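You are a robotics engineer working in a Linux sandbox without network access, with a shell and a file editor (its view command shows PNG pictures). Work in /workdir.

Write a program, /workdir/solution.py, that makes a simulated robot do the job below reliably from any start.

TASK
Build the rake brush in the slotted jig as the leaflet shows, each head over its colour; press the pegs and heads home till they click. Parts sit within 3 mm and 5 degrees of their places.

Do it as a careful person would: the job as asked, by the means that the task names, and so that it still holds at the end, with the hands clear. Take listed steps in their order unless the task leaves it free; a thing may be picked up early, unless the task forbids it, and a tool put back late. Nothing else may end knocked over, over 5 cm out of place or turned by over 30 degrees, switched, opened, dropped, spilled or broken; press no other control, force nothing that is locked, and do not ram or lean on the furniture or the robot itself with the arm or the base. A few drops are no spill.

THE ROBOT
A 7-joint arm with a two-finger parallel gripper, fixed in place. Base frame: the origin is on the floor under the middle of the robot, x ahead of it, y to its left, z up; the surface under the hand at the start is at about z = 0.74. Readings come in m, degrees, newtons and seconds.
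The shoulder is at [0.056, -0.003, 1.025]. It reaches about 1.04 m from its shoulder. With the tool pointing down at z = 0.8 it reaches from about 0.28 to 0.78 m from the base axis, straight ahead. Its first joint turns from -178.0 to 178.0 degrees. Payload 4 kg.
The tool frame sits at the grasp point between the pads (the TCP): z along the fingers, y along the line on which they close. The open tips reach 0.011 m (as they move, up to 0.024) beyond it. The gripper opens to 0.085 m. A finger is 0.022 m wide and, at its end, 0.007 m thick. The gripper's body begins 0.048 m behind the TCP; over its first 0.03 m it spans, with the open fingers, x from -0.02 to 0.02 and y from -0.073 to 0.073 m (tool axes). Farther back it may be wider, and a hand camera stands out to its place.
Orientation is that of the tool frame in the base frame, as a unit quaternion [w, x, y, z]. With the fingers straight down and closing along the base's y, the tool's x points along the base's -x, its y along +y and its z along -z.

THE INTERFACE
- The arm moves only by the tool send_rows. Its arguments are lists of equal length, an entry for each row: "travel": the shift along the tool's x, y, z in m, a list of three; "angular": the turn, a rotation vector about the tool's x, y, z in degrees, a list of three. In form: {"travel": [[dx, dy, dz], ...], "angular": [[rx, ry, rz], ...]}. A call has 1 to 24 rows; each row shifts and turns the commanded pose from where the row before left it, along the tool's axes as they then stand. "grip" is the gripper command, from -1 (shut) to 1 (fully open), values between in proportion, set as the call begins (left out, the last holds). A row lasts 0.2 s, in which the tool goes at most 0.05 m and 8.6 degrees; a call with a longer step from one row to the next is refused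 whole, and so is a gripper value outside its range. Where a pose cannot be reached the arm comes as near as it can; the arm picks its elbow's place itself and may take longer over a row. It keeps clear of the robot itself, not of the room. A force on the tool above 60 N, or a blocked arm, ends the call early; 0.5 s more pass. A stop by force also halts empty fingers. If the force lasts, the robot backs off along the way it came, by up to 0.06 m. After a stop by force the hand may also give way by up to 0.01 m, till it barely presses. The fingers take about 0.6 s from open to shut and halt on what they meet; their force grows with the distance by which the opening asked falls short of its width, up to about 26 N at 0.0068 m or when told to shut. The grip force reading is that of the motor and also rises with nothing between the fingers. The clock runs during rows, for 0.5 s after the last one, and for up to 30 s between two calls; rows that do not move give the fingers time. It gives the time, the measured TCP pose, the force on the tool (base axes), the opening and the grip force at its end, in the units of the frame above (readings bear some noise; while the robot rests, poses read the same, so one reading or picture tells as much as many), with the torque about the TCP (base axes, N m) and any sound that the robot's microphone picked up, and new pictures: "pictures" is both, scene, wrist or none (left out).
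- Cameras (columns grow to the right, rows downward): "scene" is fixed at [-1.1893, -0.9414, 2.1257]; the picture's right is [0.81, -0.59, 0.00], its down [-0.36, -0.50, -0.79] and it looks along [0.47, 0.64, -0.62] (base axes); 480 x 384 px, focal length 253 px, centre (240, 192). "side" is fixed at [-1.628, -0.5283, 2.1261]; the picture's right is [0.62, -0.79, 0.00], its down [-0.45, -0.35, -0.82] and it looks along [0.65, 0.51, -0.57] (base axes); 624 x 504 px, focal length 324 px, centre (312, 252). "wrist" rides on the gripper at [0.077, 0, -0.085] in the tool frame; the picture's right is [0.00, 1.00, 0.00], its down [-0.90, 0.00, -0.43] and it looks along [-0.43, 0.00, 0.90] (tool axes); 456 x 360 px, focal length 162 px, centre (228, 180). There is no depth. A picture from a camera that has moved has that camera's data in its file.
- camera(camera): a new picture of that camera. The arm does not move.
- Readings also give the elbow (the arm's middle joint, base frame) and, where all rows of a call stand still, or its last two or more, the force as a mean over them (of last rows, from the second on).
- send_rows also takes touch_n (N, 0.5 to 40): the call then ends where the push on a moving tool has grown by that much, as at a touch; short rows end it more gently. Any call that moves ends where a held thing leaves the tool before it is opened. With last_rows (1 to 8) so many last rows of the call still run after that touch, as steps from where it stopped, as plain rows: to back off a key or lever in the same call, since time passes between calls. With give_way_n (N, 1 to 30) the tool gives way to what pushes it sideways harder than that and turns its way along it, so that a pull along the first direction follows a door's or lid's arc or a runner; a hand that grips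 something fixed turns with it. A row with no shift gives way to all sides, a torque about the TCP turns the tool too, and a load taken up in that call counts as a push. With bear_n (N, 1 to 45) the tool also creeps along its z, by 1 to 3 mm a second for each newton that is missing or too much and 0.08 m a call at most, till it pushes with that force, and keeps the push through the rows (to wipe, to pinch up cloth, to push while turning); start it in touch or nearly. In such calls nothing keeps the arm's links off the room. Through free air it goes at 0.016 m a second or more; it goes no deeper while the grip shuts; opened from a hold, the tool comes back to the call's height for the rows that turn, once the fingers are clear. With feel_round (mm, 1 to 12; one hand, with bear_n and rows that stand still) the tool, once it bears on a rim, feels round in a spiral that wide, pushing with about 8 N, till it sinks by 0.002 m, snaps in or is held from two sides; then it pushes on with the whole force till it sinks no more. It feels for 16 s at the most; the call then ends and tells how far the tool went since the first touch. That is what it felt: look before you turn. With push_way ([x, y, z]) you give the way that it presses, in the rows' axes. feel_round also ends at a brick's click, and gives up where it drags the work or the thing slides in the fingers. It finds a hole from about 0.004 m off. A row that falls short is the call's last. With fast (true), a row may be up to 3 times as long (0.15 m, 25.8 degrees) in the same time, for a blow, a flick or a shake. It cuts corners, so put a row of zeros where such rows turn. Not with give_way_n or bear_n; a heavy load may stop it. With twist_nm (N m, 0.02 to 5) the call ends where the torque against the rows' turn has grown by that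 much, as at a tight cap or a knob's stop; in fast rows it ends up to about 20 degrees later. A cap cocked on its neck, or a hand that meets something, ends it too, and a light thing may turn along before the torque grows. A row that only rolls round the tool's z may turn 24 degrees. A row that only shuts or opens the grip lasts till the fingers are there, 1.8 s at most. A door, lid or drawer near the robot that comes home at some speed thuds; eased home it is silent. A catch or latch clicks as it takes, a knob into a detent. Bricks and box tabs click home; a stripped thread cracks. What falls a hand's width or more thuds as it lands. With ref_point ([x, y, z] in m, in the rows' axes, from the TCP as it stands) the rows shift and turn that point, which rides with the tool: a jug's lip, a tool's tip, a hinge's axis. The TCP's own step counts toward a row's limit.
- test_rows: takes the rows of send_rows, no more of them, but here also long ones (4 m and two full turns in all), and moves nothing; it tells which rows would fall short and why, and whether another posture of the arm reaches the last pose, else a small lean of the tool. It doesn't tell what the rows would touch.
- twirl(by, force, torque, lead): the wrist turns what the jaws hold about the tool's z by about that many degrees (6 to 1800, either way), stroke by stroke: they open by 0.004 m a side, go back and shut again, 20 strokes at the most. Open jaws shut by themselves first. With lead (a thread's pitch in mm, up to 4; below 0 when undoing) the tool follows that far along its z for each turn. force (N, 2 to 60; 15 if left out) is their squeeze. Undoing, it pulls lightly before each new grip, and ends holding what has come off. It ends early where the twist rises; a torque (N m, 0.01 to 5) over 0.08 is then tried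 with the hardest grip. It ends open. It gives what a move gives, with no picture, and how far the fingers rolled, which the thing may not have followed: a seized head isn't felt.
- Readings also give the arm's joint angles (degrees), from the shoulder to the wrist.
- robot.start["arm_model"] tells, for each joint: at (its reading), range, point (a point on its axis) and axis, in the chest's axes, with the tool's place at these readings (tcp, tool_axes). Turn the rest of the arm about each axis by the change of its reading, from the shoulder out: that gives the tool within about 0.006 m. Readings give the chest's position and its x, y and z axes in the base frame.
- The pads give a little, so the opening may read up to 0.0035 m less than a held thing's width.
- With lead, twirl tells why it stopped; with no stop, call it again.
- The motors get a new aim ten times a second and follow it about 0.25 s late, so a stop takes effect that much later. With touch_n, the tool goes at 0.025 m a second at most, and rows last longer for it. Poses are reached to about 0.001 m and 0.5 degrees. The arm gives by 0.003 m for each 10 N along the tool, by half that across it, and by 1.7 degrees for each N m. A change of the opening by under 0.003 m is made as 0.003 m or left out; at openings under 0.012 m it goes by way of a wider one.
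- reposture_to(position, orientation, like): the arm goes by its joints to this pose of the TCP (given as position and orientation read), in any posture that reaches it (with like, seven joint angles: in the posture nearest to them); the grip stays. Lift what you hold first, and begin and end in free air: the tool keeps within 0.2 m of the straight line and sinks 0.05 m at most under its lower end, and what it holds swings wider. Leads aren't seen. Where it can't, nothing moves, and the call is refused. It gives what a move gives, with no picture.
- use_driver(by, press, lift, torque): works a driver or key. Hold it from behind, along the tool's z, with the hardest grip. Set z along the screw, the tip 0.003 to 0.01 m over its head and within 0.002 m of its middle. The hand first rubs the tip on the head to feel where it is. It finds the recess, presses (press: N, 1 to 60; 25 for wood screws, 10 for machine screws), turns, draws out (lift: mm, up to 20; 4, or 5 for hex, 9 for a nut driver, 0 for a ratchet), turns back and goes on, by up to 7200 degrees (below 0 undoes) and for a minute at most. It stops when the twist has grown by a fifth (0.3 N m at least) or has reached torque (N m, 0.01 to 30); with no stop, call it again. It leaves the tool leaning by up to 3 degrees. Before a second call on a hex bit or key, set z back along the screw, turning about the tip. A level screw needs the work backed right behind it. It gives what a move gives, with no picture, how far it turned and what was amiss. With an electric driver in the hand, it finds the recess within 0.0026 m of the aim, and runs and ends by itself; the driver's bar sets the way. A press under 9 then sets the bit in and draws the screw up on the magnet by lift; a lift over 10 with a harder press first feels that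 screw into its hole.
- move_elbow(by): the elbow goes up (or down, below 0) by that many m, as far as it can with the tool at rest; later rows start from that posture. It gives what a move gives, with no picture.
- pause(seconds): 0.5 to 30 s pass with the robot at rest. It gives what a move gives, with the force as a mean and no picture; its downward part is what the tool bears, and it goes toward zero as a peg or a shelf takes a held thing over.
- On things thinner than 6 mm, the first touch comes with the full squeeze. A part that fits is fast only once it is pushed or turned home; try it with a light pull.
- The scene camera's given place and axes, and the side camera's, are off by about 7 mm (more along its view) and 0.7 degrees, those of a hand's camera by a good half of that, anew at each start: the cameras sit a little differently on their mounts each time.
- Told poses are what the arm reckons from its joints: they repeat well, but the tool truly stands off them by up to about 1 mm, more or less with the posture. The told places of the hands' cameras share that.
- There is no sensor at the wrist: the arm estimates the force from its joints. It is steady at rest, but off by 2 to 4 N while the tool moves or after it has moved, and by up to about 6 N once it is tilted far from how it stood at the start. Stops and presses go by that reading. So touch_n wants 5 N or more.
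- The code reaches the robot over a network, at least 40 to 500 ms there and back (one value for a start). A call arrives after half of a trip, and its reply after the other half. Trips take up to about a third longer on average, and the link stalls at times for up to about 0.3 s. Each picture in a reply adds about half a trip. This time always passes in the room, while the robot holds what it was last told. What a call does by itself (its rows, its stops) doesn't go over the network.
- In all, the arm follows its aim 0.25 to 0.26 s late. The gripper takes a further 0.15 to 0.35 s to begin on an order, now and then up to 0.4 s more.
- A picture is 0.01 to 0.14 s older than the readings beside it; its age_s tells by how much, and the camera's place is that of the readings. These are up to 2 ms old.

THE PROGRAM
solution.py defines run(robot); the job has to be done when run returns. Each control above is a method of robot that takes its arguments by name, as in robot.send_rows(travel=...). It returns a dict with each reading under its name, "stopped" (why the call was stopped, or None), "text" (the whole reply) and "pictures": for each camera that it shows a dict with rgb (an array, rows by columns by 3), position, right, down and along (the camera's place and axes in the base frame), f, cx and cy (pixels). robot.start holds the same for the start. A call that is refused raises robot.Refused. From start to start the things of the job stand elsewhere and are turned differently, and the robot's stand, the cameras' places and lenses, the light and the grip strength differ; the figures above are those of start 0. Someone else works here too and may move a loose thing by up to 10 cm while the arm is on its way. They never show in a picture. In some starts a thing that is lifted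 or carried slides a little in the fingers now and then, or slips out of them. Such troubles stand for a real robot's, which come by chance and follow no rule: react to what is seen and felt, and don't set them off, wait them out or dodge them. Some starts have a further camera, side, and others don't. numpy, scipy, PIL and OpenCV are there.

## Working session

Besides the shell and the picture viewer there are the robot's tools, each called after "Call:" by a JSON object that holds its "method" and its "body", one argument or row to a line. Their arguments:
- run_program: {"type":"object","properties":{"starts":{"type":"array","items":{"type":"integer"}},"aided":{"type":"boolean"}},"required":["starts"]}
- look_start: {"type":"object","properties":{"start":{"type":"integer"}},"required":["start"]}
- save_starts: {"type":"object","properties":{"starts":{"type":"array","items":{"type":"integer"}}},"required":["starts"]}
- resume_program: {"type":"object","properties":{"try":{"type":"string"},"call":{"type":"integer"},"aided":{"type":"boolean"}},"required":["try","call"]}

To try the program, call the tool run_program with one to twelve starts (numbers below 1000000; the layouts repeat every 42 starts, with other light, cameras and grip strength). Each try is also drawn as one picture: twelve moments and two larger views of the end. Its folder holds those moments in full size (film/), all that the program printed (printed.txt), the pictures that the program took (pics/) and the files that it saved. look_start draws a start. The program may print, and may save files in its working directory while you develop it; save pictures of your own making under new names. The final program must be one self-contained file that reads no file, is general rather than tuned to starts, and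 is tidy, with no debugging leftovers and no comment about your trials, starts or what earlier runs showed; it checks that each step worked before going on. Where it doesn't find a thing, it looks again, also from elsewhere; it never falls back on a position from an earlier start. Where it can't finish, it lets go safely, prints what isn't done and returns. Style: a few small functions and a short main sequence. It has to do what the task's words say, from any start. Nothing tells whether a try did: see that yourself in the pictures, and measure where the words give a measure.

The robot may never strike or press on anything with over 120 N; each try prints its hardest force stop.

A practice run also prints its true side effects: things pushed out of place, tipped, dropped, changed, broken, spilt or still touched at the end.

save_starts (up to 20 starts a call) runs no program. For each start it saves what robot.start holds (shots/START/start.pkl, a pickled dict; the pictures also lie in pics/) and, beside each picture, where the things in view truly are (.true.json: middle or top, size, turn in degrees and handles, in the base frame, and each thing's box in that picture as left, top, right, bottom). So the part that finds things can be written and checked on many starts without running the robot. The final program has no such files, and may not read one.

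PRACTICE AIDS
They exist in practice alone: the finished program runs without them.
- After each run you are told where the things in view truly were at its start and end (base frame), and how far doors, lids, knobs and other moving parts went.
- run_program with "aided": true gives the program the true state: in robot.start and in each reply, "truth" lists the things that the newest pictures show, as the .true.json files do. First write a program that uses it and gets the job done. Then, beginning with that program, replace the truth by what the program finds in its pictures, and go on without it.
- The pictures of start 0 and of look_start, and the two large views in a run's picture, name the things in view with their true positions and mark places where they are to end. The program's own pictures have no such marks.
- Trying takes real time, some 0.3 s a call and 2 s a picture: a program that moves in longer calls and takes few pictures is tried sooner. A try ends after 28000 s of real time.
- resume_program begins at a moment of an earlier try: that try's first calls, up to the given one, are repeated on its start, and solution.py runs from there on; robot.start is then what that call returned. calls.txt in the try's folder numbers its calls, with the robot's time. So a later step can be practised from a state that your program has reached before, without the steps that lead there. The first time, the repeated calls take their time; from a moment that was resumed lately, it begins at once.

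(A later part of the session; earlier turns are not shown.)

```bash
cd /workdir/dev; cat src/10_base.py src/20_models.py src/30_arm.py
```

```text
"""Builds the rake brush in its jig: stock, five canes, yoke, two pegs, five heads.

Lengths are in metres. Once the bench is found, everything is reckoned in the bench frame: origin on
the mat under the jig's slot, x away from the robot, y to its left, z up. A part's own frame has its
origin in the middle of its lower end and its z pointing up, as it stands in the finished brush.
"""
from collections import namedtuple
from itertools import islice

import cv2
import numpy as np
from numpy.linalg import inv, norm
from scipy.optimize import linear_sum_assignment
from scipy.spatial.transform import Rotation

X, Y, Z = np.eye(3)
DOWN = np.diag([-1.0, 1.0, -1.0])
RANDOM = np.random.default_rng(1)


class Trouble(Exception):
    """A step didn't work."""


class Lost(Trouble):
    """A part is nowhere to be seen."""


# ---------------------------------------------------------------- poses and solids

def unit(v):
    return v / (norm(v, axis=-1, keepdims=True) + 1e-12)


def turn(axis, degrees):
    return Rotation.from_rotvec(np.multiply.outer(np.radians(degrees), unit(axis))).as_matrix()


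def pose(R=np.eye(3), p=(0, 0, 0)):
    T = np.zeros(np.broadcast_shapes(np.shape(R)[:-2], np.shape(p)[:-1]) + (4, 4))
    T[..., :3, :3], T[..., :3, 3], T[..., 3, 3] = R, p, 1
    return T


def nudged(x):
    """The pose of a shift x[:3] and a rotation vector x[3:6]."""
    return pose(Rotation.from_rotvec(x[3:6]).as_matrix(), x[:3])


def shifted(T, by):
    return pose(T[..., :3, :3], T[..., :3, 3] + by)


def raised(T, by):
    return shifted(T, np.multiply.outer(by, Z))


def apply(T, points):
    return np.asarray(points) @ T[:3, :3].T + T[:3, 3]


def angle_between(a, b):
    return np.degrees(np.arccos(np.clip(np.sum(unit(a) * unit(b), -1), -1, 1)))


def grid(*axes):
    return np.stack(np.meshgrid(*axes, indexing="ij"), -1)


Solid = namedtuple("Solid", "stuff pose half round")


def box(stuff, centre, half, R=np.eye(3)):
    return Solid(stuff, pose(R, centre), np.array(half), False)


def rod(stuff, low, high, radius, x=0.0, y=0.0):
    return Solid(stuff, pose(p=(x, y, (low + high) / 2)), np.array([radius, radius, (high - low) / 2]), True)


def corners(solid):
    return apply(solid.pose, grid(*[(-h, h) for h in solid.half]).reshape(-1, 3))


def placed(T, solids):
    return [s._replace(pose=T @ s.pose) for s in solids]


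def distance(points, solid):
    local = np.abs((points - solid.pose[:3, 3]) @ solid.pose[:3, :3])
    if solid.round:
        local[..., 0] = np.hypot(local[..., 0], local[..., 1])
        local[..., 1] = -1
    beyond = local - solid.half
    return norm(np.maximum(beyond, 0), axis=-1) + np.minimum(beyond.max(-1), 0)


def hit(origin, rays, solid):
    """After how many of their lengths the rays meet the solid (infinite if they miss it)."""
    o, d = (origin - solid.pose[:3, 3]) @ solid.pose[:3, :3], rays @ solid.pose[:3, :3] + 1e-12
    middle, half = -o / d, solid.half / np.abs(d)
    if solid.round:
        flat = np.sum(d[..., :2] ** 2, -1, keepdims=True)
        middle[..., :2] = -np.sum(o[..., :2] * d[..., :2], -1, keepdims=True) / flat
        square = middle[..., :1] ** 2 - (np.sum(o[..., :2] ** 2, -1, keepdims=True) - solid.half[0] ** 2) / flat
        half[..., :2] = np.sqrt(np.maximum(square, 0))
    near, far = (middle - half).max(-1), (middle + half).min(-1)
    return np.where((near < far) & (far > 0), near, np.inf)


def balls_in(solids):
    """Balls (x, y, z, radius) that about fill these solids."""
    balls = []
    for s in solids:
        r = s.half.min()
        centres = grid(*[np.linspace(r - h, h - r, 1 + int(np.ceil(1.4 * (h - r) / r))) for h in s.half])
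        balls += [(*c, r) for c in apply(s.pose, centres.reshape(-1, 3))]
    return np.array(balls).reshape(-1, 4)


def clearance(poses, balls, solids, enough=0.02):
    """For each pose, the least gap between the balls carried by it and the solids."""
    points = balls[:, :3] @ poses[:, :3, :3].transpose(0, 2, 1) + poses[:, None, :3, 3]
    gaps = np.full(points.shape[:2], enough)
    pad = balls[:, 3:] + enough
    low, high = points.min(0, initial=9) - pad, points.max(0, initial=-9) + pad
    for s in solids:
        extent = np.abs(s.pose[:3, :3]) @ s.half
        near = np.all((low < s.pose[:3, 3] + extent) & (high > s.pose[:3, 3] - extent), 1)
        if near.any():
            gaps[:, near] = np.minimum(gaps[:, near], distance(points[:, near], s) - balls[near, 3])
    return gaps.min(1)


# ---------------------------------------------------------------- the bench, the parts and the hand

TABLE_HEIGHT = 0.74
MAT = box("mat", (0.1, 0, -0.1), (0.32, 1.2, 0.1))
JIG = box("walnut", (0, 0, 0.023), (0.037, 0.058, 0.023))
LABEL = box("other", (-0.037, 0, 0.024), (0.0003, 0.058, 0.019))
CANE_RACK = box("beech", (0.045, 0.19, 0.009), (0.04, 0.1, 0.009))
PIN_RACK = box("beech", (0.03, -0.19, 0.006), (0.025, 0.1, 0.006))
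PINS = [rod("beech", 0.01, 0.022, 0.005, 0.03, -0.19 + 0.04 * i) for i in range(-2, 3)]
TAPES = [box("tape", (0.02, y, 0), (0.24, 0.009, 0.0006)) for y in (0.32, -0.32)]
OTHER_BAYS = [box("other", (-0.11, -0.57, 0.035), (0.021, 0.2, 0.037)),
              box("other", (-0.005, -0.585, 0.035), (0.035, 0.2, 0.037)),
              box("other", (-0.11, 0.57, 0.012), (0.025, 0.203, 0.013)),
              box("other", (-0.01, 0.6, 0.04), (0.03, 0.187, 0.04))]
LEAFLET = [box("other", (0.092, 0, 0.125), (0.022, 0.214, 0.154), turn(Y, 30)),
           box("other", (0.125, 0, 0.05), (0.07, 0.214, 0.05))]
OTHER_LEAFLETS = placed(pose(p=(0.118, 0.6, 0)), LEAFLET) + placed(pose(p=(0.118, -0.615, 0)), LEAFLET)
FIXED = [MAT, JIG, LABEL, CANE_RACK, PIN_RACK] + PINS + TAPES + OTHER_BAYS + OTHER_LEAFLETS

CANE_HOLES = [pose(p=(0.067, 0.19 + 0.041 * i, 0.005)) for i in range(-2, 3)]
COLOURS = ["flax", "pine", "rush", "heather", "hemp"]
ROW, PEG_PLACE = 0.022 * np.arange(-2, 3), 0.066

# width: between the pads; grippable: the stretch that they may take, best at "balance"; home: the height of the
# lower end in the finished brush; entry: its height where it meets its place; release: where the fingers let go.
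Kind = namedtuple("Kind", "name length width grippable balance home entry release solids")
STOCK = Kind("stock", 0.112, 0.026, (0.002, 0.062), 0.08, 0.006, 0.046, 0.026,
             [box("beech", (0, 0, 0.05), (0.011, 0.013, 0.05)), box("beech", (0, 0, 0.101), (0.011, 0.076, 0.011))]
             + [box("beech", (0, 0.038 * s, 0.0855), (0.011, 0.034, 0.01), turn(X, 21.5 * s)) for s in (1, -1)])
CANE = Kind("cane", 0.066, 0.012, (0.024, 0.065), 0.055, 0.102, 0.118, 0.102,
            [rod("cane", 0, 0.066, 0.006), rod("cane", 0.016, 0.021, 0.008)])
YOKE = Kind("yoke", 0.01, 0.022, (-0.075, 0.075), 0, 0.123, 0.168, 0.123,
            [box("cherry", (0, 0, 0.005), (0.011, 0.076, 0.005))])
PEG = Kind("peg", 0.041, 0.013, (0.027, 0.041), 0.034, 0.106, 0.133, 0.113,
           [rod("peg", 0, 0.027, 0.003), rod("peg", 0.027, 0.041, 0.0065)])
PEG_ON_ITS_TIP = pose(p=0.027 * Z) @ pose(turn(Y, -8)) @ pose(p=-0.027 * Z)
HEADS = [Kind(f"{colour} head", 0.068, 0.018, (0.004, 0.066), 0.03, 0.153, 0.168, 0.153,
              [rod("twine", 0, 0.014, 0.0093), rod(colour, 0.014, 0.068, 0.0093)]) for colour in COLOURS]

ARM_LENGTH, HAND_LENGTH, FULL_OPENING = 0.735, 0.31, 0.085
CAMERA_MOUNT = pose(turn(Y, -25.5) @ turn(Z, 90), (0.077, 0, -0.0845))


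def floor_under(points):
    """The height of the mat, the jig or a rack at these places."""
    return sum(2 * s.half[2] * (distance(points * (1, 1, 0) + 0.001 * Z, s) < 0) for s in (JIG, CANE_RACK, PIN_RACK))


def tip_reach(opening):
    """How far the finger tips stand beyond the TCP; they swing forward as they close."""
    return np.sqrt(0.0575 ** 2 - (opening / 2 - 0.0057) ** 2) - 0.033


def finger_solids(opening):
    y, z = opening / 2, tip_reach(opening)
    solids = []
    for s in (1, -1):
        solids += [box("hand", (0, s * (y + 0.0036), z - 0.0188), (0.011, 0.0036, 0.0188)),
                   box("hand", (0, s * (y + 0.0095), z - 0.027), (0.008, 0.0045, 0.015)),
                   box("hand", (0, s * (y + 0.013), z - 0.057), (0.018, 0.011, 0.017)),
                   box("hand", (0, s * (y + 0.026), z - 0.056), (0.0135, 0.012, 0.012))]
    return solids


def hand_balls(opening):
    """Balls for the fingers, the gripper's body, the camera and the wrist, in the tool frame."""
    y, z = opening / 2, tip_reach(opening)
    tips = [(a, s * (y + b), z - 0.001, 0.001) for a in np.linspace(-0.01, 0.01, 5) for b in (0.001, 0.006)
            for s in (1, -1)]
    shut = 1 - opening / FULL_OPENING
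    knuckle = (0.062 - 0.007 * shut ** 2, 0.024 * shut - 0.087)
    links = np.vstack([np.linspace(knuckle, (y + 0.0255, z - 0.051), 6), np.linspace(knuckle, (0.03, -0.083), 4)[1:]])
    body = [(a, s * b, c, 0.0085) for b, c in links for a in (-0.007, 0.007) for s in (1, -1)]
    body += [(0, b * (0.014 + y / 2), -0.068, 0.022) for b in (-1, -0.4, 0.4, 1)]
    body += [(0, 0, c, 0.042) for c in (-0.1, -0.125)] + [(0, 0, c, 0.049) for c in np.arange(-0.31, -0.14, 0.027)]
    block = [(a, b, c, 0.011) for a in (-0.038, -0.052) for b in (-0.014, 0, 0.014) for c in (-0.089, -0.105, -0.121)]
    cameras = [(0.083, 0, -0.098, 0.024), (0.055, 0, -0.112, 0.016)]
    cameras += [(0.058, b, -0.155, 0.022) for b in np.linspace(-0.032, 0.032, 5)]
    return np.vstack([balls_in(finger_solids(opening)), tips, body, block, cameras])


# ---------------------------------------------------------------- the arm

DETOURS = sorted(grid((0, -0.05, 0.05), (0, -0.08, 0.08), np.arange(0, 0.42, 0.03)).reshape(-1, 3),
                 key=lambda detour: np.abs(detour) @ (2.1, 2.2, 1))


class Kinematics:
    """Forward and inverse kinematics, for many postures at once."""

    def __init__(self, start, base, offsets=0):
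        model = start["arm_model"]
        chest = base @ pose(np.array(start["chest axes"]).T, start["chest position"])
        self.base = base
        self.at = np.radians(model["at"]) - offsets
        self.low, self.high = np.radians(model["range"]).T
        self.points = apply(chest, model["point"])
        self.axes = unit(np.array(model["axis"]) @ chest[:3, :3].T)
        self.tool = chest @ pose(Rotation.from_matrix(np.array(model["tool_axes"]).T).as_matrix(), model["tcp"])

    def forward(self, q):
        """The tool's poses, and a point on each joint's axis with that axis."""
        R, p = np.tile(np.eye(3), (len(q), 1, 1)), np.zeros((len(q), 3))
        points, axes = [], []
        for point, axis, angle in zip(self.points, self.axes, (q - self.at).T):
            points.append(R @ point + p)
            axes.append(R @ axis)
            R = R @ Rotation.from_rotvec(angle[:, None] * axis).as_matrix()
            p = points[-1] - R @ point
        return pose(R, p) @ self.tool, np.stack(points, 1), np.stack(axes, 1)

    def errors(self, q, offsets):
        """What takes the told poses at these postures to the true ones, if the joints read off by the offsets."""
        return self.forward(q + offsets)[0] @ inv(self.forward(q)[0])

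    def solve(self, goals, q, rounds=30, upright=0.1):
        """Postures for the goals from the first guesses q, and which of them arrive."""
        low, high = self.low + np.radians(6), self.high - np.radians(6)
        q = np.clip(q, low, high)
        for i in range(rounds):
            T, points, axes = self.forward(q)
            twist = Rotation.from_matrix(goals[..., :3, :3] @ T[:, :3, :3].transpose(0, 2, 1)).as_rotvec()
            error = np.hstack([goals[..., :3, 3] - T[:, :3, 3], 0.3 * twist])
            J = np.concatenate([np.cross(axes, T[:, None, :3, 3] - points), 0.3 * axes], 2)
            ease = -0.15 * ((2 * q - low - high) / (high - low)) ** 7
            ease[:, 2] -= upright * q[:, 2]
            ease *= i < rounds - 8
            rest = error - np.einsum("nj,njk->nk", ease, J)
            step = ease + (J @ np.linalg.solve(J.transpose(0, 2, 1) @ J + 2e-4 * np.eye(6), rest[..., None]))[..., 0]
            q = np.clip(q + step / np.maximum(1, np.abs(step).max(1, keepdims=True) / 0.4), low, high)
        return q, norm(error, axis=1) < 0.001

    def strain(self, q):
        """Grows as a posture nears a joint's limit, a stretched elbow or a straight wrist."""
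        room = np.degrees(np.minimum(q - self.low, self.high - q))
        room[:, 3] = np.minimum(room[:, 3], np.degrees(q[:, 3]) - 15)
        straight = np.exp(-(np.degrees(q[:, 5]) / 18) ** 2)
        return 3 * np.exp(-np.maximum(room, 0) / 8).sum(1) + straight + 0.5 * q[:, 2] ** 2 + 0.1 * q[:, 4] ** 2

    def stretch(self, goals):
        """A quick guess at the strain of reaching far out; infinite for goals out of reach."""
        spare = ARM_LENGTH - norm(goals[:, :3, 3] - HAND_LENGTH * goals[:, :3, 2] - self.points[1], axis=1)
        return np.where(spare > 0.01, 3 * np.exp(-np.abs(spare) / 0.015), np.inf)

    def postures(self, goals, near, calm=0.0):
        """For each goal the easiest posture and its cost (infinite if none); "calm" prices swings of the wrist."""
        wrist = apply(inv(self.base), goals[:, :3, 3] - HAND_LENGTH * goals[:, :3, 2])
        seeds = np.radians([(0, 35, 0, 85, j5, j6, j7) for j5, j6 in ((0, 60), (100, 60), (-100, 60), (0, -50))
                            for j7 in (-110, 0, 110)])
        near = np.broadcast_to(near, (len(goals), 7))[:, None]
        q = np.concatenate([np.tile(seeds, (len(goals), 1, 1)), near], 1)
        q[:, :-1, 0] = np.arctan2(wrist[:, 1:2], wrist[:, :1] - 0.06)
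        each = q.shape[1]
        q, arrives = self.solve(np.repeat(goals, each, 0), q.reshape(-1, 7))
        way = np.abs(q - np.repeat(near[:, 0], each, 0))
        cost = self.strain(q) + 0.25 * way.max(1) + calm * np.maximum(way[:, [2, 4, 5]].sum(1) - 2, 0)
        cost = np.where(arrives & (np.abs(q[:, 2]) < 1.6), cost, np.inf).reshape(-1, each)
        best = cost.argmin(1) + each * np.arange(len(goals))
        return q[best], cost.min(1)

    def cheapest(self, goals, costs, near):
        """The number of the goal that is best by its cost and its strain, and its posture; None if none is in reach."""
        costs = costs + self.stretch(goals)
        for batch in np.split(np.argsort(costs)[:np.isfinite(costs).sum()], (24, 120, 400)):
            if len(batch):
                postures, strain = self.postures(goals[batch], near)
                best = np.argmin(costs[batch] + strain)
                if np.isfinite(strain[best]):
                    return batch[best], postures[best]
        return None

    def gaps(self, q, balls, solids):
        """For each posture, the least gap that the hand with its load, and the forearm, keep."""
        T, points, _ = self.forward(q)
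        forearm = pose(p=np.linspace(points[:, 3], points[:, 5], 8).reshape(-1, 3))
        return np.minimum(clearance(T, balls, solids),
                          clearance(forearm, np.array([[0, 0, 0, 0.05]]), solids).reshape(8, -1).min(0))


class Arm:
    """The robot, with its readings and moves given in the bench frame."""

    def __init__(self, robot):
        self.robot, self.reading = robot, robot.start
        self.load, self.clicks, self.pops = [], 0, 0
        self.rebase(np.eye(4))

    def rebase(self, bench, offsets=0):
        self.base, self.offsets = inv(bench), offsets
        self.kinematics = Kinematics(self.robot.start, self.base, offsets)
        self.note({**self.reading, "heard": None})
        self.aim = self.tool

    def frame(self, q):
        """What takes poses told at this posture into the bench frame."""
        return self.kinematics.errors(q[None] - self.offsets, self.offsets)[0] @ self.base

    def note(self, reading):
        w, x, y, z = reading["orientation"]
        self.reading, self.opening, self.q = reading, reading["width"], np.radians(reading["joint angles"])
        self.tool = self.frame(self.q) @ pose(Rotation.from_quat([x, y, z, w]).as_matrix(), reading["position"])
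        self.clicks += "snap" in str(reading.get("heard"))
        self.pops += "pop" in str(reading.get("heard"))
        return reading

    def balls(self):
        return np.vstack([hand_balls(self.opening), balls_in(self.load)])

    def rest(self, rows, **options):
        return self.note(self.robot.send_rows(travel=[[0, 0, 0]] * rows, angular=[[0, 0, 0]] * rows, **options))

    def grip(self, opening):
        return self.rest(1, grip=float(np.clip(2 * opening / FULL_OPENING - 1, -1, 1)))

    def line(self, goal, step=0.02, **options):
        """Moves the tool straight to the goal. Rows start from the commanded pose, kept in self.aim."""
        shift = goal[:3, 3] - self.aim[:3, 3]
        twist = Rotation.from_matrix(self.aim[:3, :3].T @ goal[:3, :3]).as_rotvec()
        count = int(np.clip(np.ceil(max(norm(shift) / step, np.degrees(norm(twist)) / 5)), 1, 24))
        axes = self.aim[:3, :3] @ Rotation.from_rotvec(np.outer(np.arange(count) / count, twist)).as_matrix()
        reading = self.note(self.robot.send_rows(travel=(shift @ axes / count).tolist(),
                                                 angular=[(np.degrees(twist) / count).tolist()] * count, **options))
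        left = unit(shift) @ (goal[:3, 3] - self.tool[:3, 3]) if reading["stopped"] else 0
        self.aim = shifted(goal, -left * unit(shift))
        if self.load and self.opening < 0.003:
            raise Trouble("a part slipped out of the fingers")
        return reading

    def lower(self, goal, force=7, step=0.02):
        """Goes gently down to the goal, or to a touch; gives the height that is left."""
        self.line(goal, step, touch_n=force)
        return self.tool[2, 3] - goal[2, 3]

    def route(self, q, detour):
        """Postures on the way to q along the straight line, shifted aside and kept above its lower end by the detour."""
        count = int(np.ceil(np.abs(q - self.q).max() / np.radians(50)))
        share = np.linspace(0, 1, count + 1)[:, None]
        vias = self.q + share * (q - self.q)
        tools = self.kinematics.forward(vias)[0]
        line = tools[0, :3, 3] + share * (tools[-1, :3, 3] - tools[0, :3, 3])
        lifts = np.maximum(line[:, 2].min() + detour[2] - line[:, 2], 0)
        tools[:, :3, 3] = line + detour * (1, 1, 0) + np.outer(lifts, Z)
        pulled, arrives = self.kinematics.solve(tools, vias, rounds=16, upright=0)
        vias[:, 1] -= np.sign(vias[:, 1]) * lifts / 0.6
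        vias[arrives] = pulled[arrives]
        wanted = norm(tools[:, :3, 3] - line, axis=1) > 0.005
        wanted[1:-1] = True
        return np.vstack([vias[wanted], q])

    def travel(self, goal, posture, solids):
        """Goes through free air to the goal, in about this posture and no higher than it has to."""
        (q,), _ = self.kinematics.solve(goal[None], posture[None], upright=0.02)
        ends, balls = np.array([self.q, q]), self.balls()
        tools = self.kinematics.forward(ends)[0]
        if norm(tools[1] - goal) > 0.01:
            raise Trouble("a pose is out of reach")
        near = [clearance(tools, balls, [s]).min() < 0.004 for s in solids]
        groups = [[s for s, n in zip(solids, near) if not n]] + [[s] for s, n in zip(solids, near) if n]
        at_ends = [self.kinematics.gaps(ends, balls, group) for group in groups]
        for detour in DETOURS:
            route = self.route(q, detour)
            path = np.linspace(np.vstack([self.q, route[:-1]]), route, 14)[1:].reshape(-1, 7)
            away = norm(self.kinematics.forward(path)[0][:, None, :3, 3] - tools[:, :3, 3], axis=2)
            more = 0.05 * np.maximum(away - 0.04, 0)
            needed = [np.min(np.minimum(gap - 0.001, gap / 3) + more, 1).clip(max=0.015) for gap in at_ends]
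            if all(np.all(self.kinematics.gaps(path, balls, group) >= n) for group, n in zip(groups, needed)):
                for via in route:
                    self.swing(via)
                return
        raise Trouble("no free way for the arm")

    def swing(self, q, splits=4):
        """Turns the joints to the posture q; a swing that is refused is tried in two halves."""
        aim = self.kinematics.forward(q[None])[0][0]
        tool = inv(self.frame(q)) @ aim
        x, y, z, w = Rotation.from_matrix(tool[:3, :3]).as_quat()
        try:
            self.note(self.robot.reposture_to(position=tool[:3, 3].tolist(), orientation=[w, x, y, z],
                                              like=np.degrees(q).tolist()))
        except self.robot.Refused as refusal:
            if not splits:
                raise Trouble(f"the arm refused a move: {refusal}")
            self.swing((self.q + q) / 2, splits - 1)
            return self.swing(q, splits - 1)
        self.aim = self.tool if self.reading["stopped"] else aim
        if self.reading["stopped"]:
            raise Trouble(f"the arm was stopped: {self.reading['stopped']}")
```

```bash
cd /workdir/dev; cat src/40_bench.py src/45_parts.py
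```

```text
# ---------------------------------------------------------------- pictures, and the bench in them

class Picture:
    """A picture of the hand camera."""

    def __init__(self, shot, opening, q):
        axes = np.array([shot["right"], shot["down"], shot["along"]]).T
        self.told = self.camera = pose(Rotation.from_matrix(axes).as_matrix(), shot["position"])
        self.focal, self.centre = shot["f"], np.array([shot["cx"], shot["cy"]]) - 0.5
        self.rgb = cv2.GaussianBlur(shot["rgb"].astype("f4"), (0, 0), 0.6)
        self.opening, self.q = opening, q
        self.open_view = self.past_the_hand()

    def project(self, points, camera=None):
        local = apply(inv(self.camera if camera is None else camera), points)
        return self.focal * local[..., :2] / np.maximum(local[..., 2:], 1e-3) + self.centre

    def past_the_hand(self):
        """1 where neither the hand nor the picture's rim is in the way."""
        mask = np.zeros(self.rgb.shape[:2], "u1")
        mask[3:-3, 3:-3] = 1
        y, z = self.opening / 2, tip_reach(self.opening)
        links = [box("hand", (0, s * (y + 0.028), z - 0.075), (0.016, 0.016, 0.03)) for s in (1, -1)]
        for s in finger_solids(self.opening) + links + [box("hand", (0, 0, -0.075), (0.03, 0.07, 0.012))]:
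            pixels = np.clip(self.project(corners(s._replace(half=s.half + 0.003)), CAMERA_MOUNT), -3000, 3000)
            cv2.fillConvexPoly(mask, cv2.convexHull(pixels.round().astype("i4")), 0)
        return mask.astype("f4")


def sample(image, pixels):
    """The image's values at these places, 0 outside it."""
    places = np.clip(pixels, -9, 9999).reshape(len(pixels), -1, 2).astype("f4")
    values = cv2.remap(image, places[..., 0], places[..., 1], cv2.INTER_LINEAR)
    return values.reshape(pixels.shape[:-1] + image.shape[2:])


def correlate(image, template):
    """Correlation with the template's middle laid on each pixel."""
    return cv2.filter2D(image.astype("f4"), -1, template.astype("f4"), borderType=cv2.BORDER_CONSTANT)


def guess_bench(pictures, table_height):
    """Matches the warm colours of racks, tapes and floor; gives the match's worth and the bench's pose."""
    step = 0.006
    ground = grid(np.arange(-0.3, 1.3, step), np.arange(-1.2, 1.2, step), [table_height + 0.01])[:, :, 0]
    warmth, count = 0, 0
    for picture in pictures:
        red, _, blue = np.moveaxis(picture.rgb + 5, 2, 0)
        pixels = picture.project(ground, picture.told)
        warmth += sample((red - blue) / (red + blue) * picture.open_view, pixels)
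        count += sample(picture.open_view, pixels)
    seen = count > 0.9
    warmth = warmth * seen / np.maximum(count, 0.9)
    around = grid(*[np.arange(-70, 71) * step] * 2, [0])[:, :, 0]
    best = (-1, None)
    for yaw in range(-90, 91, 3):
        spots = around @ turn(Z, yaw)
        window = (np.abs(spots[..., 0] + 0.07) < 0.18) & (np.abs(spots[..., 1]) < 0.36)
        warm = np.any([distance(spots, s) < 1e-6 for s in [CANE_RACK, PIN_RACK] + TAPES], 0) | (spots[..., 0] < -0.22)
        warm = (warm + 0.5 * (distance(spots, JIG) < 1e-6)) * window
        n, a, b = correlate(seen, window) + 1, correlate(warmth, window), correlate(seen, warm)
        spread = (np.maximum(correlate(warmth ** 2, window) - a * a / n, 1)
                  * np.maximum(correlate(seen, warm ** 2) - b * b / n, 1))
        match = (correlate(warmth, warm) - a * b / n) * np.sqrt(n / window.sum() / spread)
        if match.max() > best[0]:
            best = (match.max(), pose(turn(Z, yaw), ground.reshape(-1, 3)[match.argmax()] - 0.01 * Z))
    return best


def outline(chain, count):
    """Points along a chain of corners, each paired with one a little farther on."""
    start, way = np.array(chain)[:-1, None], np.diff(chain, axis=0)[:, None]
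    points = start + way * np.linspace(0.08, 0.92, count)[:, None]
    return np.stack([points, points + 1e-4 * unit(way)], 2).reshape(-1, 2, 3)


def top_outline(solid, count):
    """The top's rim, run round with the inside on the left."""
    signs = np.array([(-1, -1, 1), (1, -1, 1), (1, 1, 1), (-1, 1, 1), (-1, -1, 1)])
    return outline(apply(solid.pose, signs * solid.half), count)


def nearest_edges(picture, pairs, polarity, reach):
    """Looks across each outline point for an edge (polarity 1: brighter on the left; 0: either way)."""
    along = unit(pairs[:, 1] - pairs[:, 0])
    across = along[:, ::-1] * (1, -1)
    offsets = np.arange(-reach - 1, reach + 1.01, 0.25)
    line = pairs[:, :1] + offsets[:, None] * across[:, None]
    profile = np.mean([sample(picture.rgb, line + k * along[:, None]) for k in (-0.7, 0, 0.7)], 0)
    change, offsets = profile[:, 4:] - profile[:, :-4], offsets[2:-2]
    slope = norm(change, axis=2) * (change[..., 0] * polarity[:, None] >= 0)
    slope = cv2.GaussianBlur(slope, (7, 1), 1.5)
    peak = (slope[:, 1:-1] >= slope[:, 2:]) & (slope[:, 1:-1] >= slope[:, :-2])
    i = np.argmax(peak * (slope * np.exp(-0.5 * (offsets / reach) ** 2))[:, 1:-1], 1) + 1
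    a, b, c = (slope[np.arange(len(i)), i + k] for k in (-1, 0, 1))
    offset = offsets[i] + 0.25 * np.clip(0.5 * (a - c) / np.minimum(a - 2 * b + c, -1e-6), -1, 1)
    return pairs[:, 0] + offset[:, None] * across, across, (b > 4) & peak.any(1)


def fit_edges(pictures, project, polarity, spread, reaches, always=0):
    """Fits values x, expected within their spread, so that the outline project(x) lies on edges.

    The last points, as many as "always", count even where the hand is. Gives x and the share that fits.
    """
    x = np.zeros(len(spread))
    for reach in reaches:
        found, weights = [], []
        for picture, pairs in zip(pictures, project(x)):
            found.append(nearest_edges(picture, pairs, polarity, reach))
            weights.append(1.0 * (sample(picture.open_view, pairs[:, 0]) > 0.99))
            weights[-1][len(pairs) - always:] = 0.1
        places, across, sharp = (np.concatenate(f) for f in zip(*found))
        weights = np.concatenate(weights)

        def misses(values):
            return np.sum((np.concatenate(project(values))[:, 0] - places) * across, 1)

        miss = misses(x)
        J = np.stack([(misses(x + 1e-5 * e) - miss) / 1e-5 for e in np.eye(len(x))], 1)
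        step = np.zeros(len(x))
        for scale in max(0.3, reach / 4) * np.array([2] * 3 + [1] * 7):
            w = 2 * weights * sharp / (1 + ((miss + J @ step) / scale) ** 2) ** 2
            step = -np.linalg.solve(J.T @ (w[:, None] * J) + np.diag(spread ** -2.0), J.T @ (w * miss) + x / spread ** 2)
        x = x + step
    return x, np.sum(weights * sharp * (np.abs(miss + J @ step) < 0.7)) / max(weights.sum(), 1)


def calibrate(pictures, arm):
    """The bench's pose, the camera's true seat and the joints' offsets from edges of bench and pads, and their fit."""
    slot = box("walnut", (0, 0, 0.023), (0.0114, 0.0135, 0.023))
    shapes = [(top_outline(JIG, 10), 0), (top_outline(slot, 4), -1), (top_outline(CANE_RACK, 12), 1),
              (top_outline(PIN_RACK, 12), 1)]
    shapes += [(top_outline(tape, 12).reshape(4, 12, 2, 3)[::2].reshape(-1, 2, 3), 1) for tape in TAPES]
    points = np.vstack([s for s, _ in shapes])
    y, z = FULL_OPENING / 2, tip_reach(FULL_OPENING)
    pads = np.vstack([outline([(0.011, a, z - 0.008), (0.011, a, z - 0.0376), (0.011, b, z - 0.0376),
                               (0.011, b, z - 0.008)], 5)
                      for a, b in ((y + 0.0015, y + 0.0069), (-y - 0.0069, -y - 0.0015))])
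    polarity = np.concatenate([[sign] * len(s) for s, sign in shapes] + [[1] * len(pads)])

    def project(x):
        world, seat = apply(nudged(x[:6]), points), nudged(x[6:12])
        frames = arm.kinematics.errors(np.array([p.q for p in pictures]), x[12:]) @ arm.base
        return [np.vstack([p.project(world, frame @ p.told @ seat), p.project(pads, CAMERA_MOUNT @ seat)])
                for p, frame in zip(pictures, frames)]

    spread = np.array([0.02, 0.02, 1e-5, 1e-5, 1e-5, 0.05] + [0.006, 0.006, 0.012, 0.01, 0.01, 0.01] + [0.002] * 7)
    x, share = fit_edges(pictures, project, polarity, spread, (8, 6, 4, 3, 2, 1.5, 1.5), len(pads))
    return inv(arm.base) @ nudged(x[:6]), nudged(x[6:12]), x[12:], share


def find_leaflet(pictures, near, aside):
    """The pose of the leaflet's foot near a guess, from the clean steps of colour across its lower and side edges."""
    card = outline([(0.05, 0.21, 0.092)] + [(0, y, 0.005) for y in np.linspace(0.21, -0.21, 5)] + [(0.05, -0.21, 0.092)], 8)
    inward = np.cross(turn(Y, -60) @ Z, unit(card[:, 1] - card[:, 0]))
    yaw, x, y = grid(np.arange(-5, 6) * 1.5, np.arange(-10, 11) * 0.003, np.arange(-aside, aside, 0.004)).reshape(-1, 3).T
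    guesses = near @ pose(turn(Z, yaw), np.c_[x, y, 0 * x])
    lines = [(card[:, 0] + depth * inward) @ guesses[:, :3, :3].transpose(0, 2, 1) + guesses[:, None, :3, 3]
             for depth in (0.008, 0.004, -0.004, -0.008)]
    contrast = 0
    for picture in pictures:
        shade = np.where(picture.open_view[..., None], np.log(picture.rgb + 10), np.nan)
        steps = norm(np.diff([sample(shade, picture.project(line)) for line in lines], axis=0), axis=-1)
        contrast += np.nansum(np.clip(steps[1] - steps[0] - steps[2], 0, 0.3), 1)
    return guesses[contrast.argmax()]

# ---------------------------------------------------------------- finding the parts

# Log brightness, warmth and greenness relative to the mat; spreads of brightness, along and across the hue.
STUFFS = {
    "mat": (-0.05, 0.005, 0, 0.16, 0.022, 0.01), "tape": (0.38, 0.33, 0.09, 0.1, 0.08, 0.022),
    "walnut": (-0.25, 0.44, -0.01, 0.35, 0.1, 0.022), "beech": (0.2, 0.47, 0.07, 0.22, 0.08, 0.016),
    "cherry": (-0.15, 0.66, 0, 0.4, 0.14, 0.025), "cane": (-0.3, 0.62, 0.17, 0.28, 0.15, 0.035),
    "peg": (-0.42, 0.35, -0.01, 0.24, 0.11, 0.016), "twine": (-0.28, 0.55, 0.12, 0.3, 0.14, 0.022),
    "flax": (-0.14, 0.8, 0.255, 0.27, 0.24, 0.026), "pine": (-0.4, 1.0, -0.05, 0.26, 0.27, 0.05),
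    "rush": (-0.58, 0.17, 0.32, 0.28, 0.13, 0.032), "heather": (-0.87, 0.14, -0.02, 0.32, 0.07, 0.016),
    "hemp": (0.2, 0.115, 0.025, 0.27, 0.045, 0.01)}
STUFF_NUMBER = {name: i for i, name in enumerate([*STUFFS, "other"])}
TO_SHADES = np.array([[1 / 3, 1, -0.5], [1 / 3, 0, 1], [1 / 3, -1, -0.5]], "f4")


def blur(image, sigma):
    return cv2.GaussianBlur(image.astype("f4"), (0, 0), sigma)


def likelihood(shade, stuff):
    light, warm, green, *spread = STUFFS[stuff]
    a, b = unit(np.array([warm, green]))
    off = (shade - np.float32([light, warm, green])) @ np.float32(np.array([[1, 0, 0], [0, a, -b], [0, b, a]]) / spread)
    fall = 1 / (1 + np.einsum("...i,...i", off, off) / 7)
    return fall ** 5 / np.float32(np.prod(spread))


class View:
    """A picture, or a cut from it, in colours relative to the mat's."""

    def __init__(self, camera, focal, centre, shade, open_view):
        self.camera, self.focal, self.centre, self.shade, self.open_view = camera, focal, centre, shade, open_view
        pixels = grid(*map(range, open_view.shape))[..., ::-1]
        self.rays = np.float32(np.dstack([(pixels - centre) / focal, np.ones(open_view.shape)]) @ camera[:3, :3].T)
        self.empty = np.full(open_view.shape, 9, "f4"), np.full(open_view.shape, STUFF_NUMBER["other"], "u1")

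    project = Picture.project

    def render(self, solids, onto=None):
        """For each pixel, the depth at which it meets these solids and the number of the stuff there."""
        depth, stuff = (layer.copy() for layer in onto or self.empty)
        for solid in solids:
            seen_at = self.project(corners(solid))
            (u0, v0), (u1, v1) = np.clip([seen_at.min(0), seen_at.max(0) + 2], 0, 9999).astype(int)
            window = np.s_[v0:v1, u0:u1]
            if depth[window].size:
                met = hit(self.camera[:3, 3], self.rays[window], solid)
                stuff[window][met < depth[window]] = STUFF_NUMBER[solid.stuff]
                depth[window] = np.minimum(depth[window], met)
        return depth, stuff

    def cut(self, point, size, pixels=128):
        """The square round a point, about that many metres wide."""
        zoom = pixels / size * apply(inv(self.camera), point)[2] / self.focal
        shift = pixels / 2 - zoom * self.project(point)
        warp = np.c_[zoom * np.eye(2), shift]
        return View(self.camera, zoom * self.focal, zoom * self.centre + shift,
                    *(cv2.warpAffine(image, warp, (pixels, pixels)) for image in (self.shade, self.open_view)))

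    def evidence(self, kind, behind):
        """For each stuff of a kind, how far each pixel speaks for it (1) or against it (-1)."""
        if not hasattr(self, "likely"):
            self.likely = {stuff: likelihood(self.shade, stuff) for stuff in STUFFS}
        near = {stuff: cv2.dilate(np.uint8(behind == i), np.ones((5, 5))) for stuff, i in STUFF_NUMBER.items()}
        expected = sum(near[stuff] * self.likely[stuff] for stuff in STUFFS) + 0.5
        anything = sum(self.likely.values())
        usable = (self.open_view > 0.99) & (behind != STUFF_NUMBER["other"])
        own = {s.stuff for s in kind.solids}
        expected += sum(3 * likelihood(4 * self.shade, stuff) for stuff in own)  # rims, half mixed with the mat
        mine = sum(self.likely[stuff] for stuff in own)
        foreign = 0.15 * (anything - mine)
        return {stuff: usable * (self.likely[stuff] - expected - 0.5 * foreign) / (mine + expected + foreign)
                for stuff in own}


def view_of(picture, fixed):
    view = View(picture.camera, picture.focal, picture.centre, np.log(picture.rgb + 8) @ TO_SHADES, picture.open_view)
    view.fixed = view.render(fixed)
    small, mat = view.shade[::4, ::4], ((view.fixed[1] == STUFF_NUMBER["mat"]) & (view.open_view > 0))[::4, ::4]
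    level = np.median(small[mat], 0) if mat.any() else small.mean((0, 1))
    for _ in range(3):
        weight = (mat * np.exp(-np.sum(((small - level) / (0.4, 0.12, 0.06)) ** 2, -1)))[..., None] + 1e-9
        mean = np.sum(weight * small, (0, 1)) / weight.sum()
        level = (blur(weight * small, 8) + 1e-3 * mean) / (blur(weight, 8)[..., None] + 1e-3)
    view.shade = view.shade - cv2.resize(np.float32(level), view.shade.shape[1::-1])
    light, warm, green = np.moveaxis(view.shade, 2, 0)
    glare = (picture.rgb.max(-1) > 235) & (light > 0.1) & (warm < 0.1) & (green < 0.045)
    view.shade[glare, 1:] = STUFFS["hemp"][1:3]
    view.open_view = view.open_view * ~(glare & (blur(view.fixed[1] == STUFF_NUMBER["tape"], 1) > 0.1))
    return view


def middle_of(kind, where):
    return apply(where, kind.length / 2 * Z)


def lying(kind, x=0.0, y=0.0, yaw=0.0):
    """The pose of a part that lies flat on the mat with its middle at (x, y)."""
    R = np.eye(3) if kind is YOKE else turn(Y, 90)
    height = -min(corners(s)[:, 2].min() for s in placed(pose(R), kind.solids))
    return pose(turn(Z, yaw), (x, y, height)) @ pose(R, -kind.length / 2 * R[:, 2] * (1, 1, 0))


def propped(kind, where):
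    return middle_of(kind, where)[2] > middle_of(kind, lying(kind))[2] + 0.002


def likely_places(kind, views, others, count, near=None):
    """The flat poses that match best in a map of the mat, drawn from all the views."""
    step, flat = 0.002, lying(kind)
    height = middle_of(kind, flat)[2]
    ground = grid(np.arange(-0.27, 0.3, step), np.arange(-0.46, 0.46, step), [height])[:, :, 0]
    if near is not None:
        ground = grid(*[np.arange(-0.11, 0.11, step)] * 2, [height])[:, :, 0] + near * (1, 1, 0)
    ground[..., 2] += floor_under(ground)
    maps, total = {s.stuff: 0 for s in kind.solids}, 10
    for view in views:
        depth, behind = view.render(others, view.fixed)
        pixels, sight = view.project(ground), ground - view.camera[:3, 3]
        weight = (sample(view.open_view * (behind != STUFF_NUMBER["other"]), pixels) * sight[..., 2] ** 6 / np.sum(sight ** 2, -1) ** 5
                  * (sample(depth, pixels) > sight @ view.camera[:3, 2] - 0.012))
        total += weight
        for stuff, evidence in view.evidence(kind, behind).items():
            maps[stuff] += weight * sample(evidence, pixels)
    around, yaws = grid(*[np.arange(-45, 46) * step] * 2, [height])[:, :, 0], np.arange(0, 360, 10)
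    match = np.zeros((len(yaws),) + ground.shape[:2], "f4")
    for layer, yaw in zip(match, yaws):
        for stuff in maps:
            solids = [s for s in placed(lying(kind, yaw=yaw), kind.solids) if s.stuff == stuff]
            shape = np.any([distance(around, s) < 0 for s in solids], 0)
            layer += correlate(maps[stuff] / total, shape) / np.sqrt(shape.sum())
    places = []
    for _ in range(count):
        k, i, j = np.unravel_index(match.argmax(), match.shape)
        places.append(raised(lying(kind, *ground[i, j, :2], yaws[k]), ground[i, j, 2] - height))
        match[np.cos(np.radians(yaws - yaws[k])) > 0.7, max(i - 8, 0):i + 9, max(j - 8, 0):j + 9] = -1e9
    return places


def align(kind, where, cuts, freedom):
    """Shifts and turns a pose till the part's outline fits in the cuts; gives it with the fit's worth."""
    middle, stiffness = pose(p=middle_of(kind, where)), np.array(freedom) ** -2.0
    x = np.zeros(6)
    for sigma in (5, 4, 3, 2, 2, 1.5, 1.2, 1.2):
        H, g, votes = np.diag(stiffness), -stiffness * x, {s.stuff: [] for s in kind.solids}
        solids = placed(middle @ nudged(x) @ inv(middle) @ where, kind.solids)
        for cut, ground, evidence in cuts:
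            depth, stuff = cut.render(solids)
            inside, shown = depth < 9, (depth < ground + 0.004) | (depth == 9)
            depth = blur(depth * inside, sigma) / (blur(inside, sigma) + 1e-6)
            for name, speaks in evidence.items():
                mask, sure = stuff == STUFF_NUMBER[name], np.abs(speaks) * shown
                votes[name] += [speaks[mask & (sure > 0)]]
                dv, du = np.gradient(blur(mask, sigma))
                rim = np.hypot(du, dv) > 0.03 / sigma
                slope = np.c_[du[rim], dv[rim]] @ cut.camera[:3, :2].T
                slope -= np.sum(slope * cut.rays[rim], 1, keepdims=True) * cut.camera[:3, 2]
                slope *= -cut.focal / np.maximum(depth[rim, None], 0.02)
                lever = cut.camera[:3, 3] + cut.rays[rim] * depth[rim, None] - middle[:3, 3] - x[:3]
                J = np.c_[slope, np.cross(lever, slope)]
                H += J.T @ (J * blur(sure, sigma)[rim, None])
                g += J.T @ blur(sure * ((speaks > 0) * 1.0 - mask), sigma)[rim]
        x = x + np.linalg.solve(H, g)
    worth = np.mean([sum(map(np.sum, v)) / (sum(map(len, v)) + 100) for v in votes.values()])
    return middle @ nudged(x) @ inv(middle) @ where, worth


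def cuts_round(kind, where, views, known):
    """For the nearest views: a cut round the part, the depth of what is known there, and the evidence."""
    middle, cuts = middle_of(kind, where), []
    size = 2 * max(norm(corners(s) - middle, axis=1).max() for s in placed(where, kind.solids)) + 0.035
    for view in sorted(views, key=lambda v: norm(v.camera[:3, 3] - middle)):
        ahead = apply(inv(view.camera), middle)[2] > 0.04
        if len(cuts) < 5 and ahead and sample(blur(view.open_view, 4), view.project(middle[None]))[0] > 0.3:
            cut = view.cut(middle, size)
            ground, behind = cut.render(known)
            cuts.append((cut, ground, cut.evidence(kind, behind)))
    return cuts


def fit_lying(kind, guess, views, known):
    """The pose and the fit's worth; a part lies flat unless it is clearly seen propped up on something."""
    cuts, sliding = cuts_round(kind, guess, views, known), (0.05, 0.05, 1e-6, 1e-5, 1e-5, 0.5)
    ahead = guess[:3, 0 if kind is YOKE else 2]
    middle, yaw = middle_of(kind, guess), np.degrees(np.arctan2(ahead[1], ahead[0]))
    guesses = [raised(lying(kind, *middle[:2], yaw + about), floor)
               for about in ((0, 180) if kind is CANE else (0,)) for floor in {0, floor_under(middle)}]
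    flat, worth = max((align(kind, guess, cuts, sliding) for guess in guesses), key=lambda fit: fit[1])
    rocking = 0.5 if kind is PEG or kind in HEADS else 0.05
    free, free_worth = align(kind, flat, cuts, (0.05, 0.05, 0.01, rocking, rocking, 0.5))
    gaps = clearance(np.array([flat, free]), balls_in(kind.solids), known)
    leaning = propped(kind, free) and abs(middle_of(kind, free)[2] - middle_of(kind, flat)[2]) > 0.003
    if leaning and (free_worth > worth + 0.03 or gaps[0] < -0.003):
        return free, free_worth + 30 * min(gaps[1] + 0.005, 0)
    if kind is PEG and free[2, 2] > 0.1:
        flat, worth = align(kind, flat @ PEG_ON_ITS_TIP, cuts, sliding)
    return flat, worth + 30 * min(gaps[0] + 0.005, 0)


def fit_standing(kind, where, views, known):
    """How well a part that stands in a known place fits the views."""
    return align(kind, where, cuts_round(kind, where, views, known), (1e-3, 1e-3, 1e-6, 1e-5, 1e-5, 1e-5))[1]


def find(kind, views, fixed, others, near=None):
    """The pose of the best match for this kind among the views, and its worth."""
    fits = []
    for place in likely_places(kind, views, others, 3, near):
        fits.append(fit_lying(kind, place, views, fixed + others))
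        if fits[-1][1] > 0.45:
            break
    return max(fits, key=lambda fit: fit[1])
```

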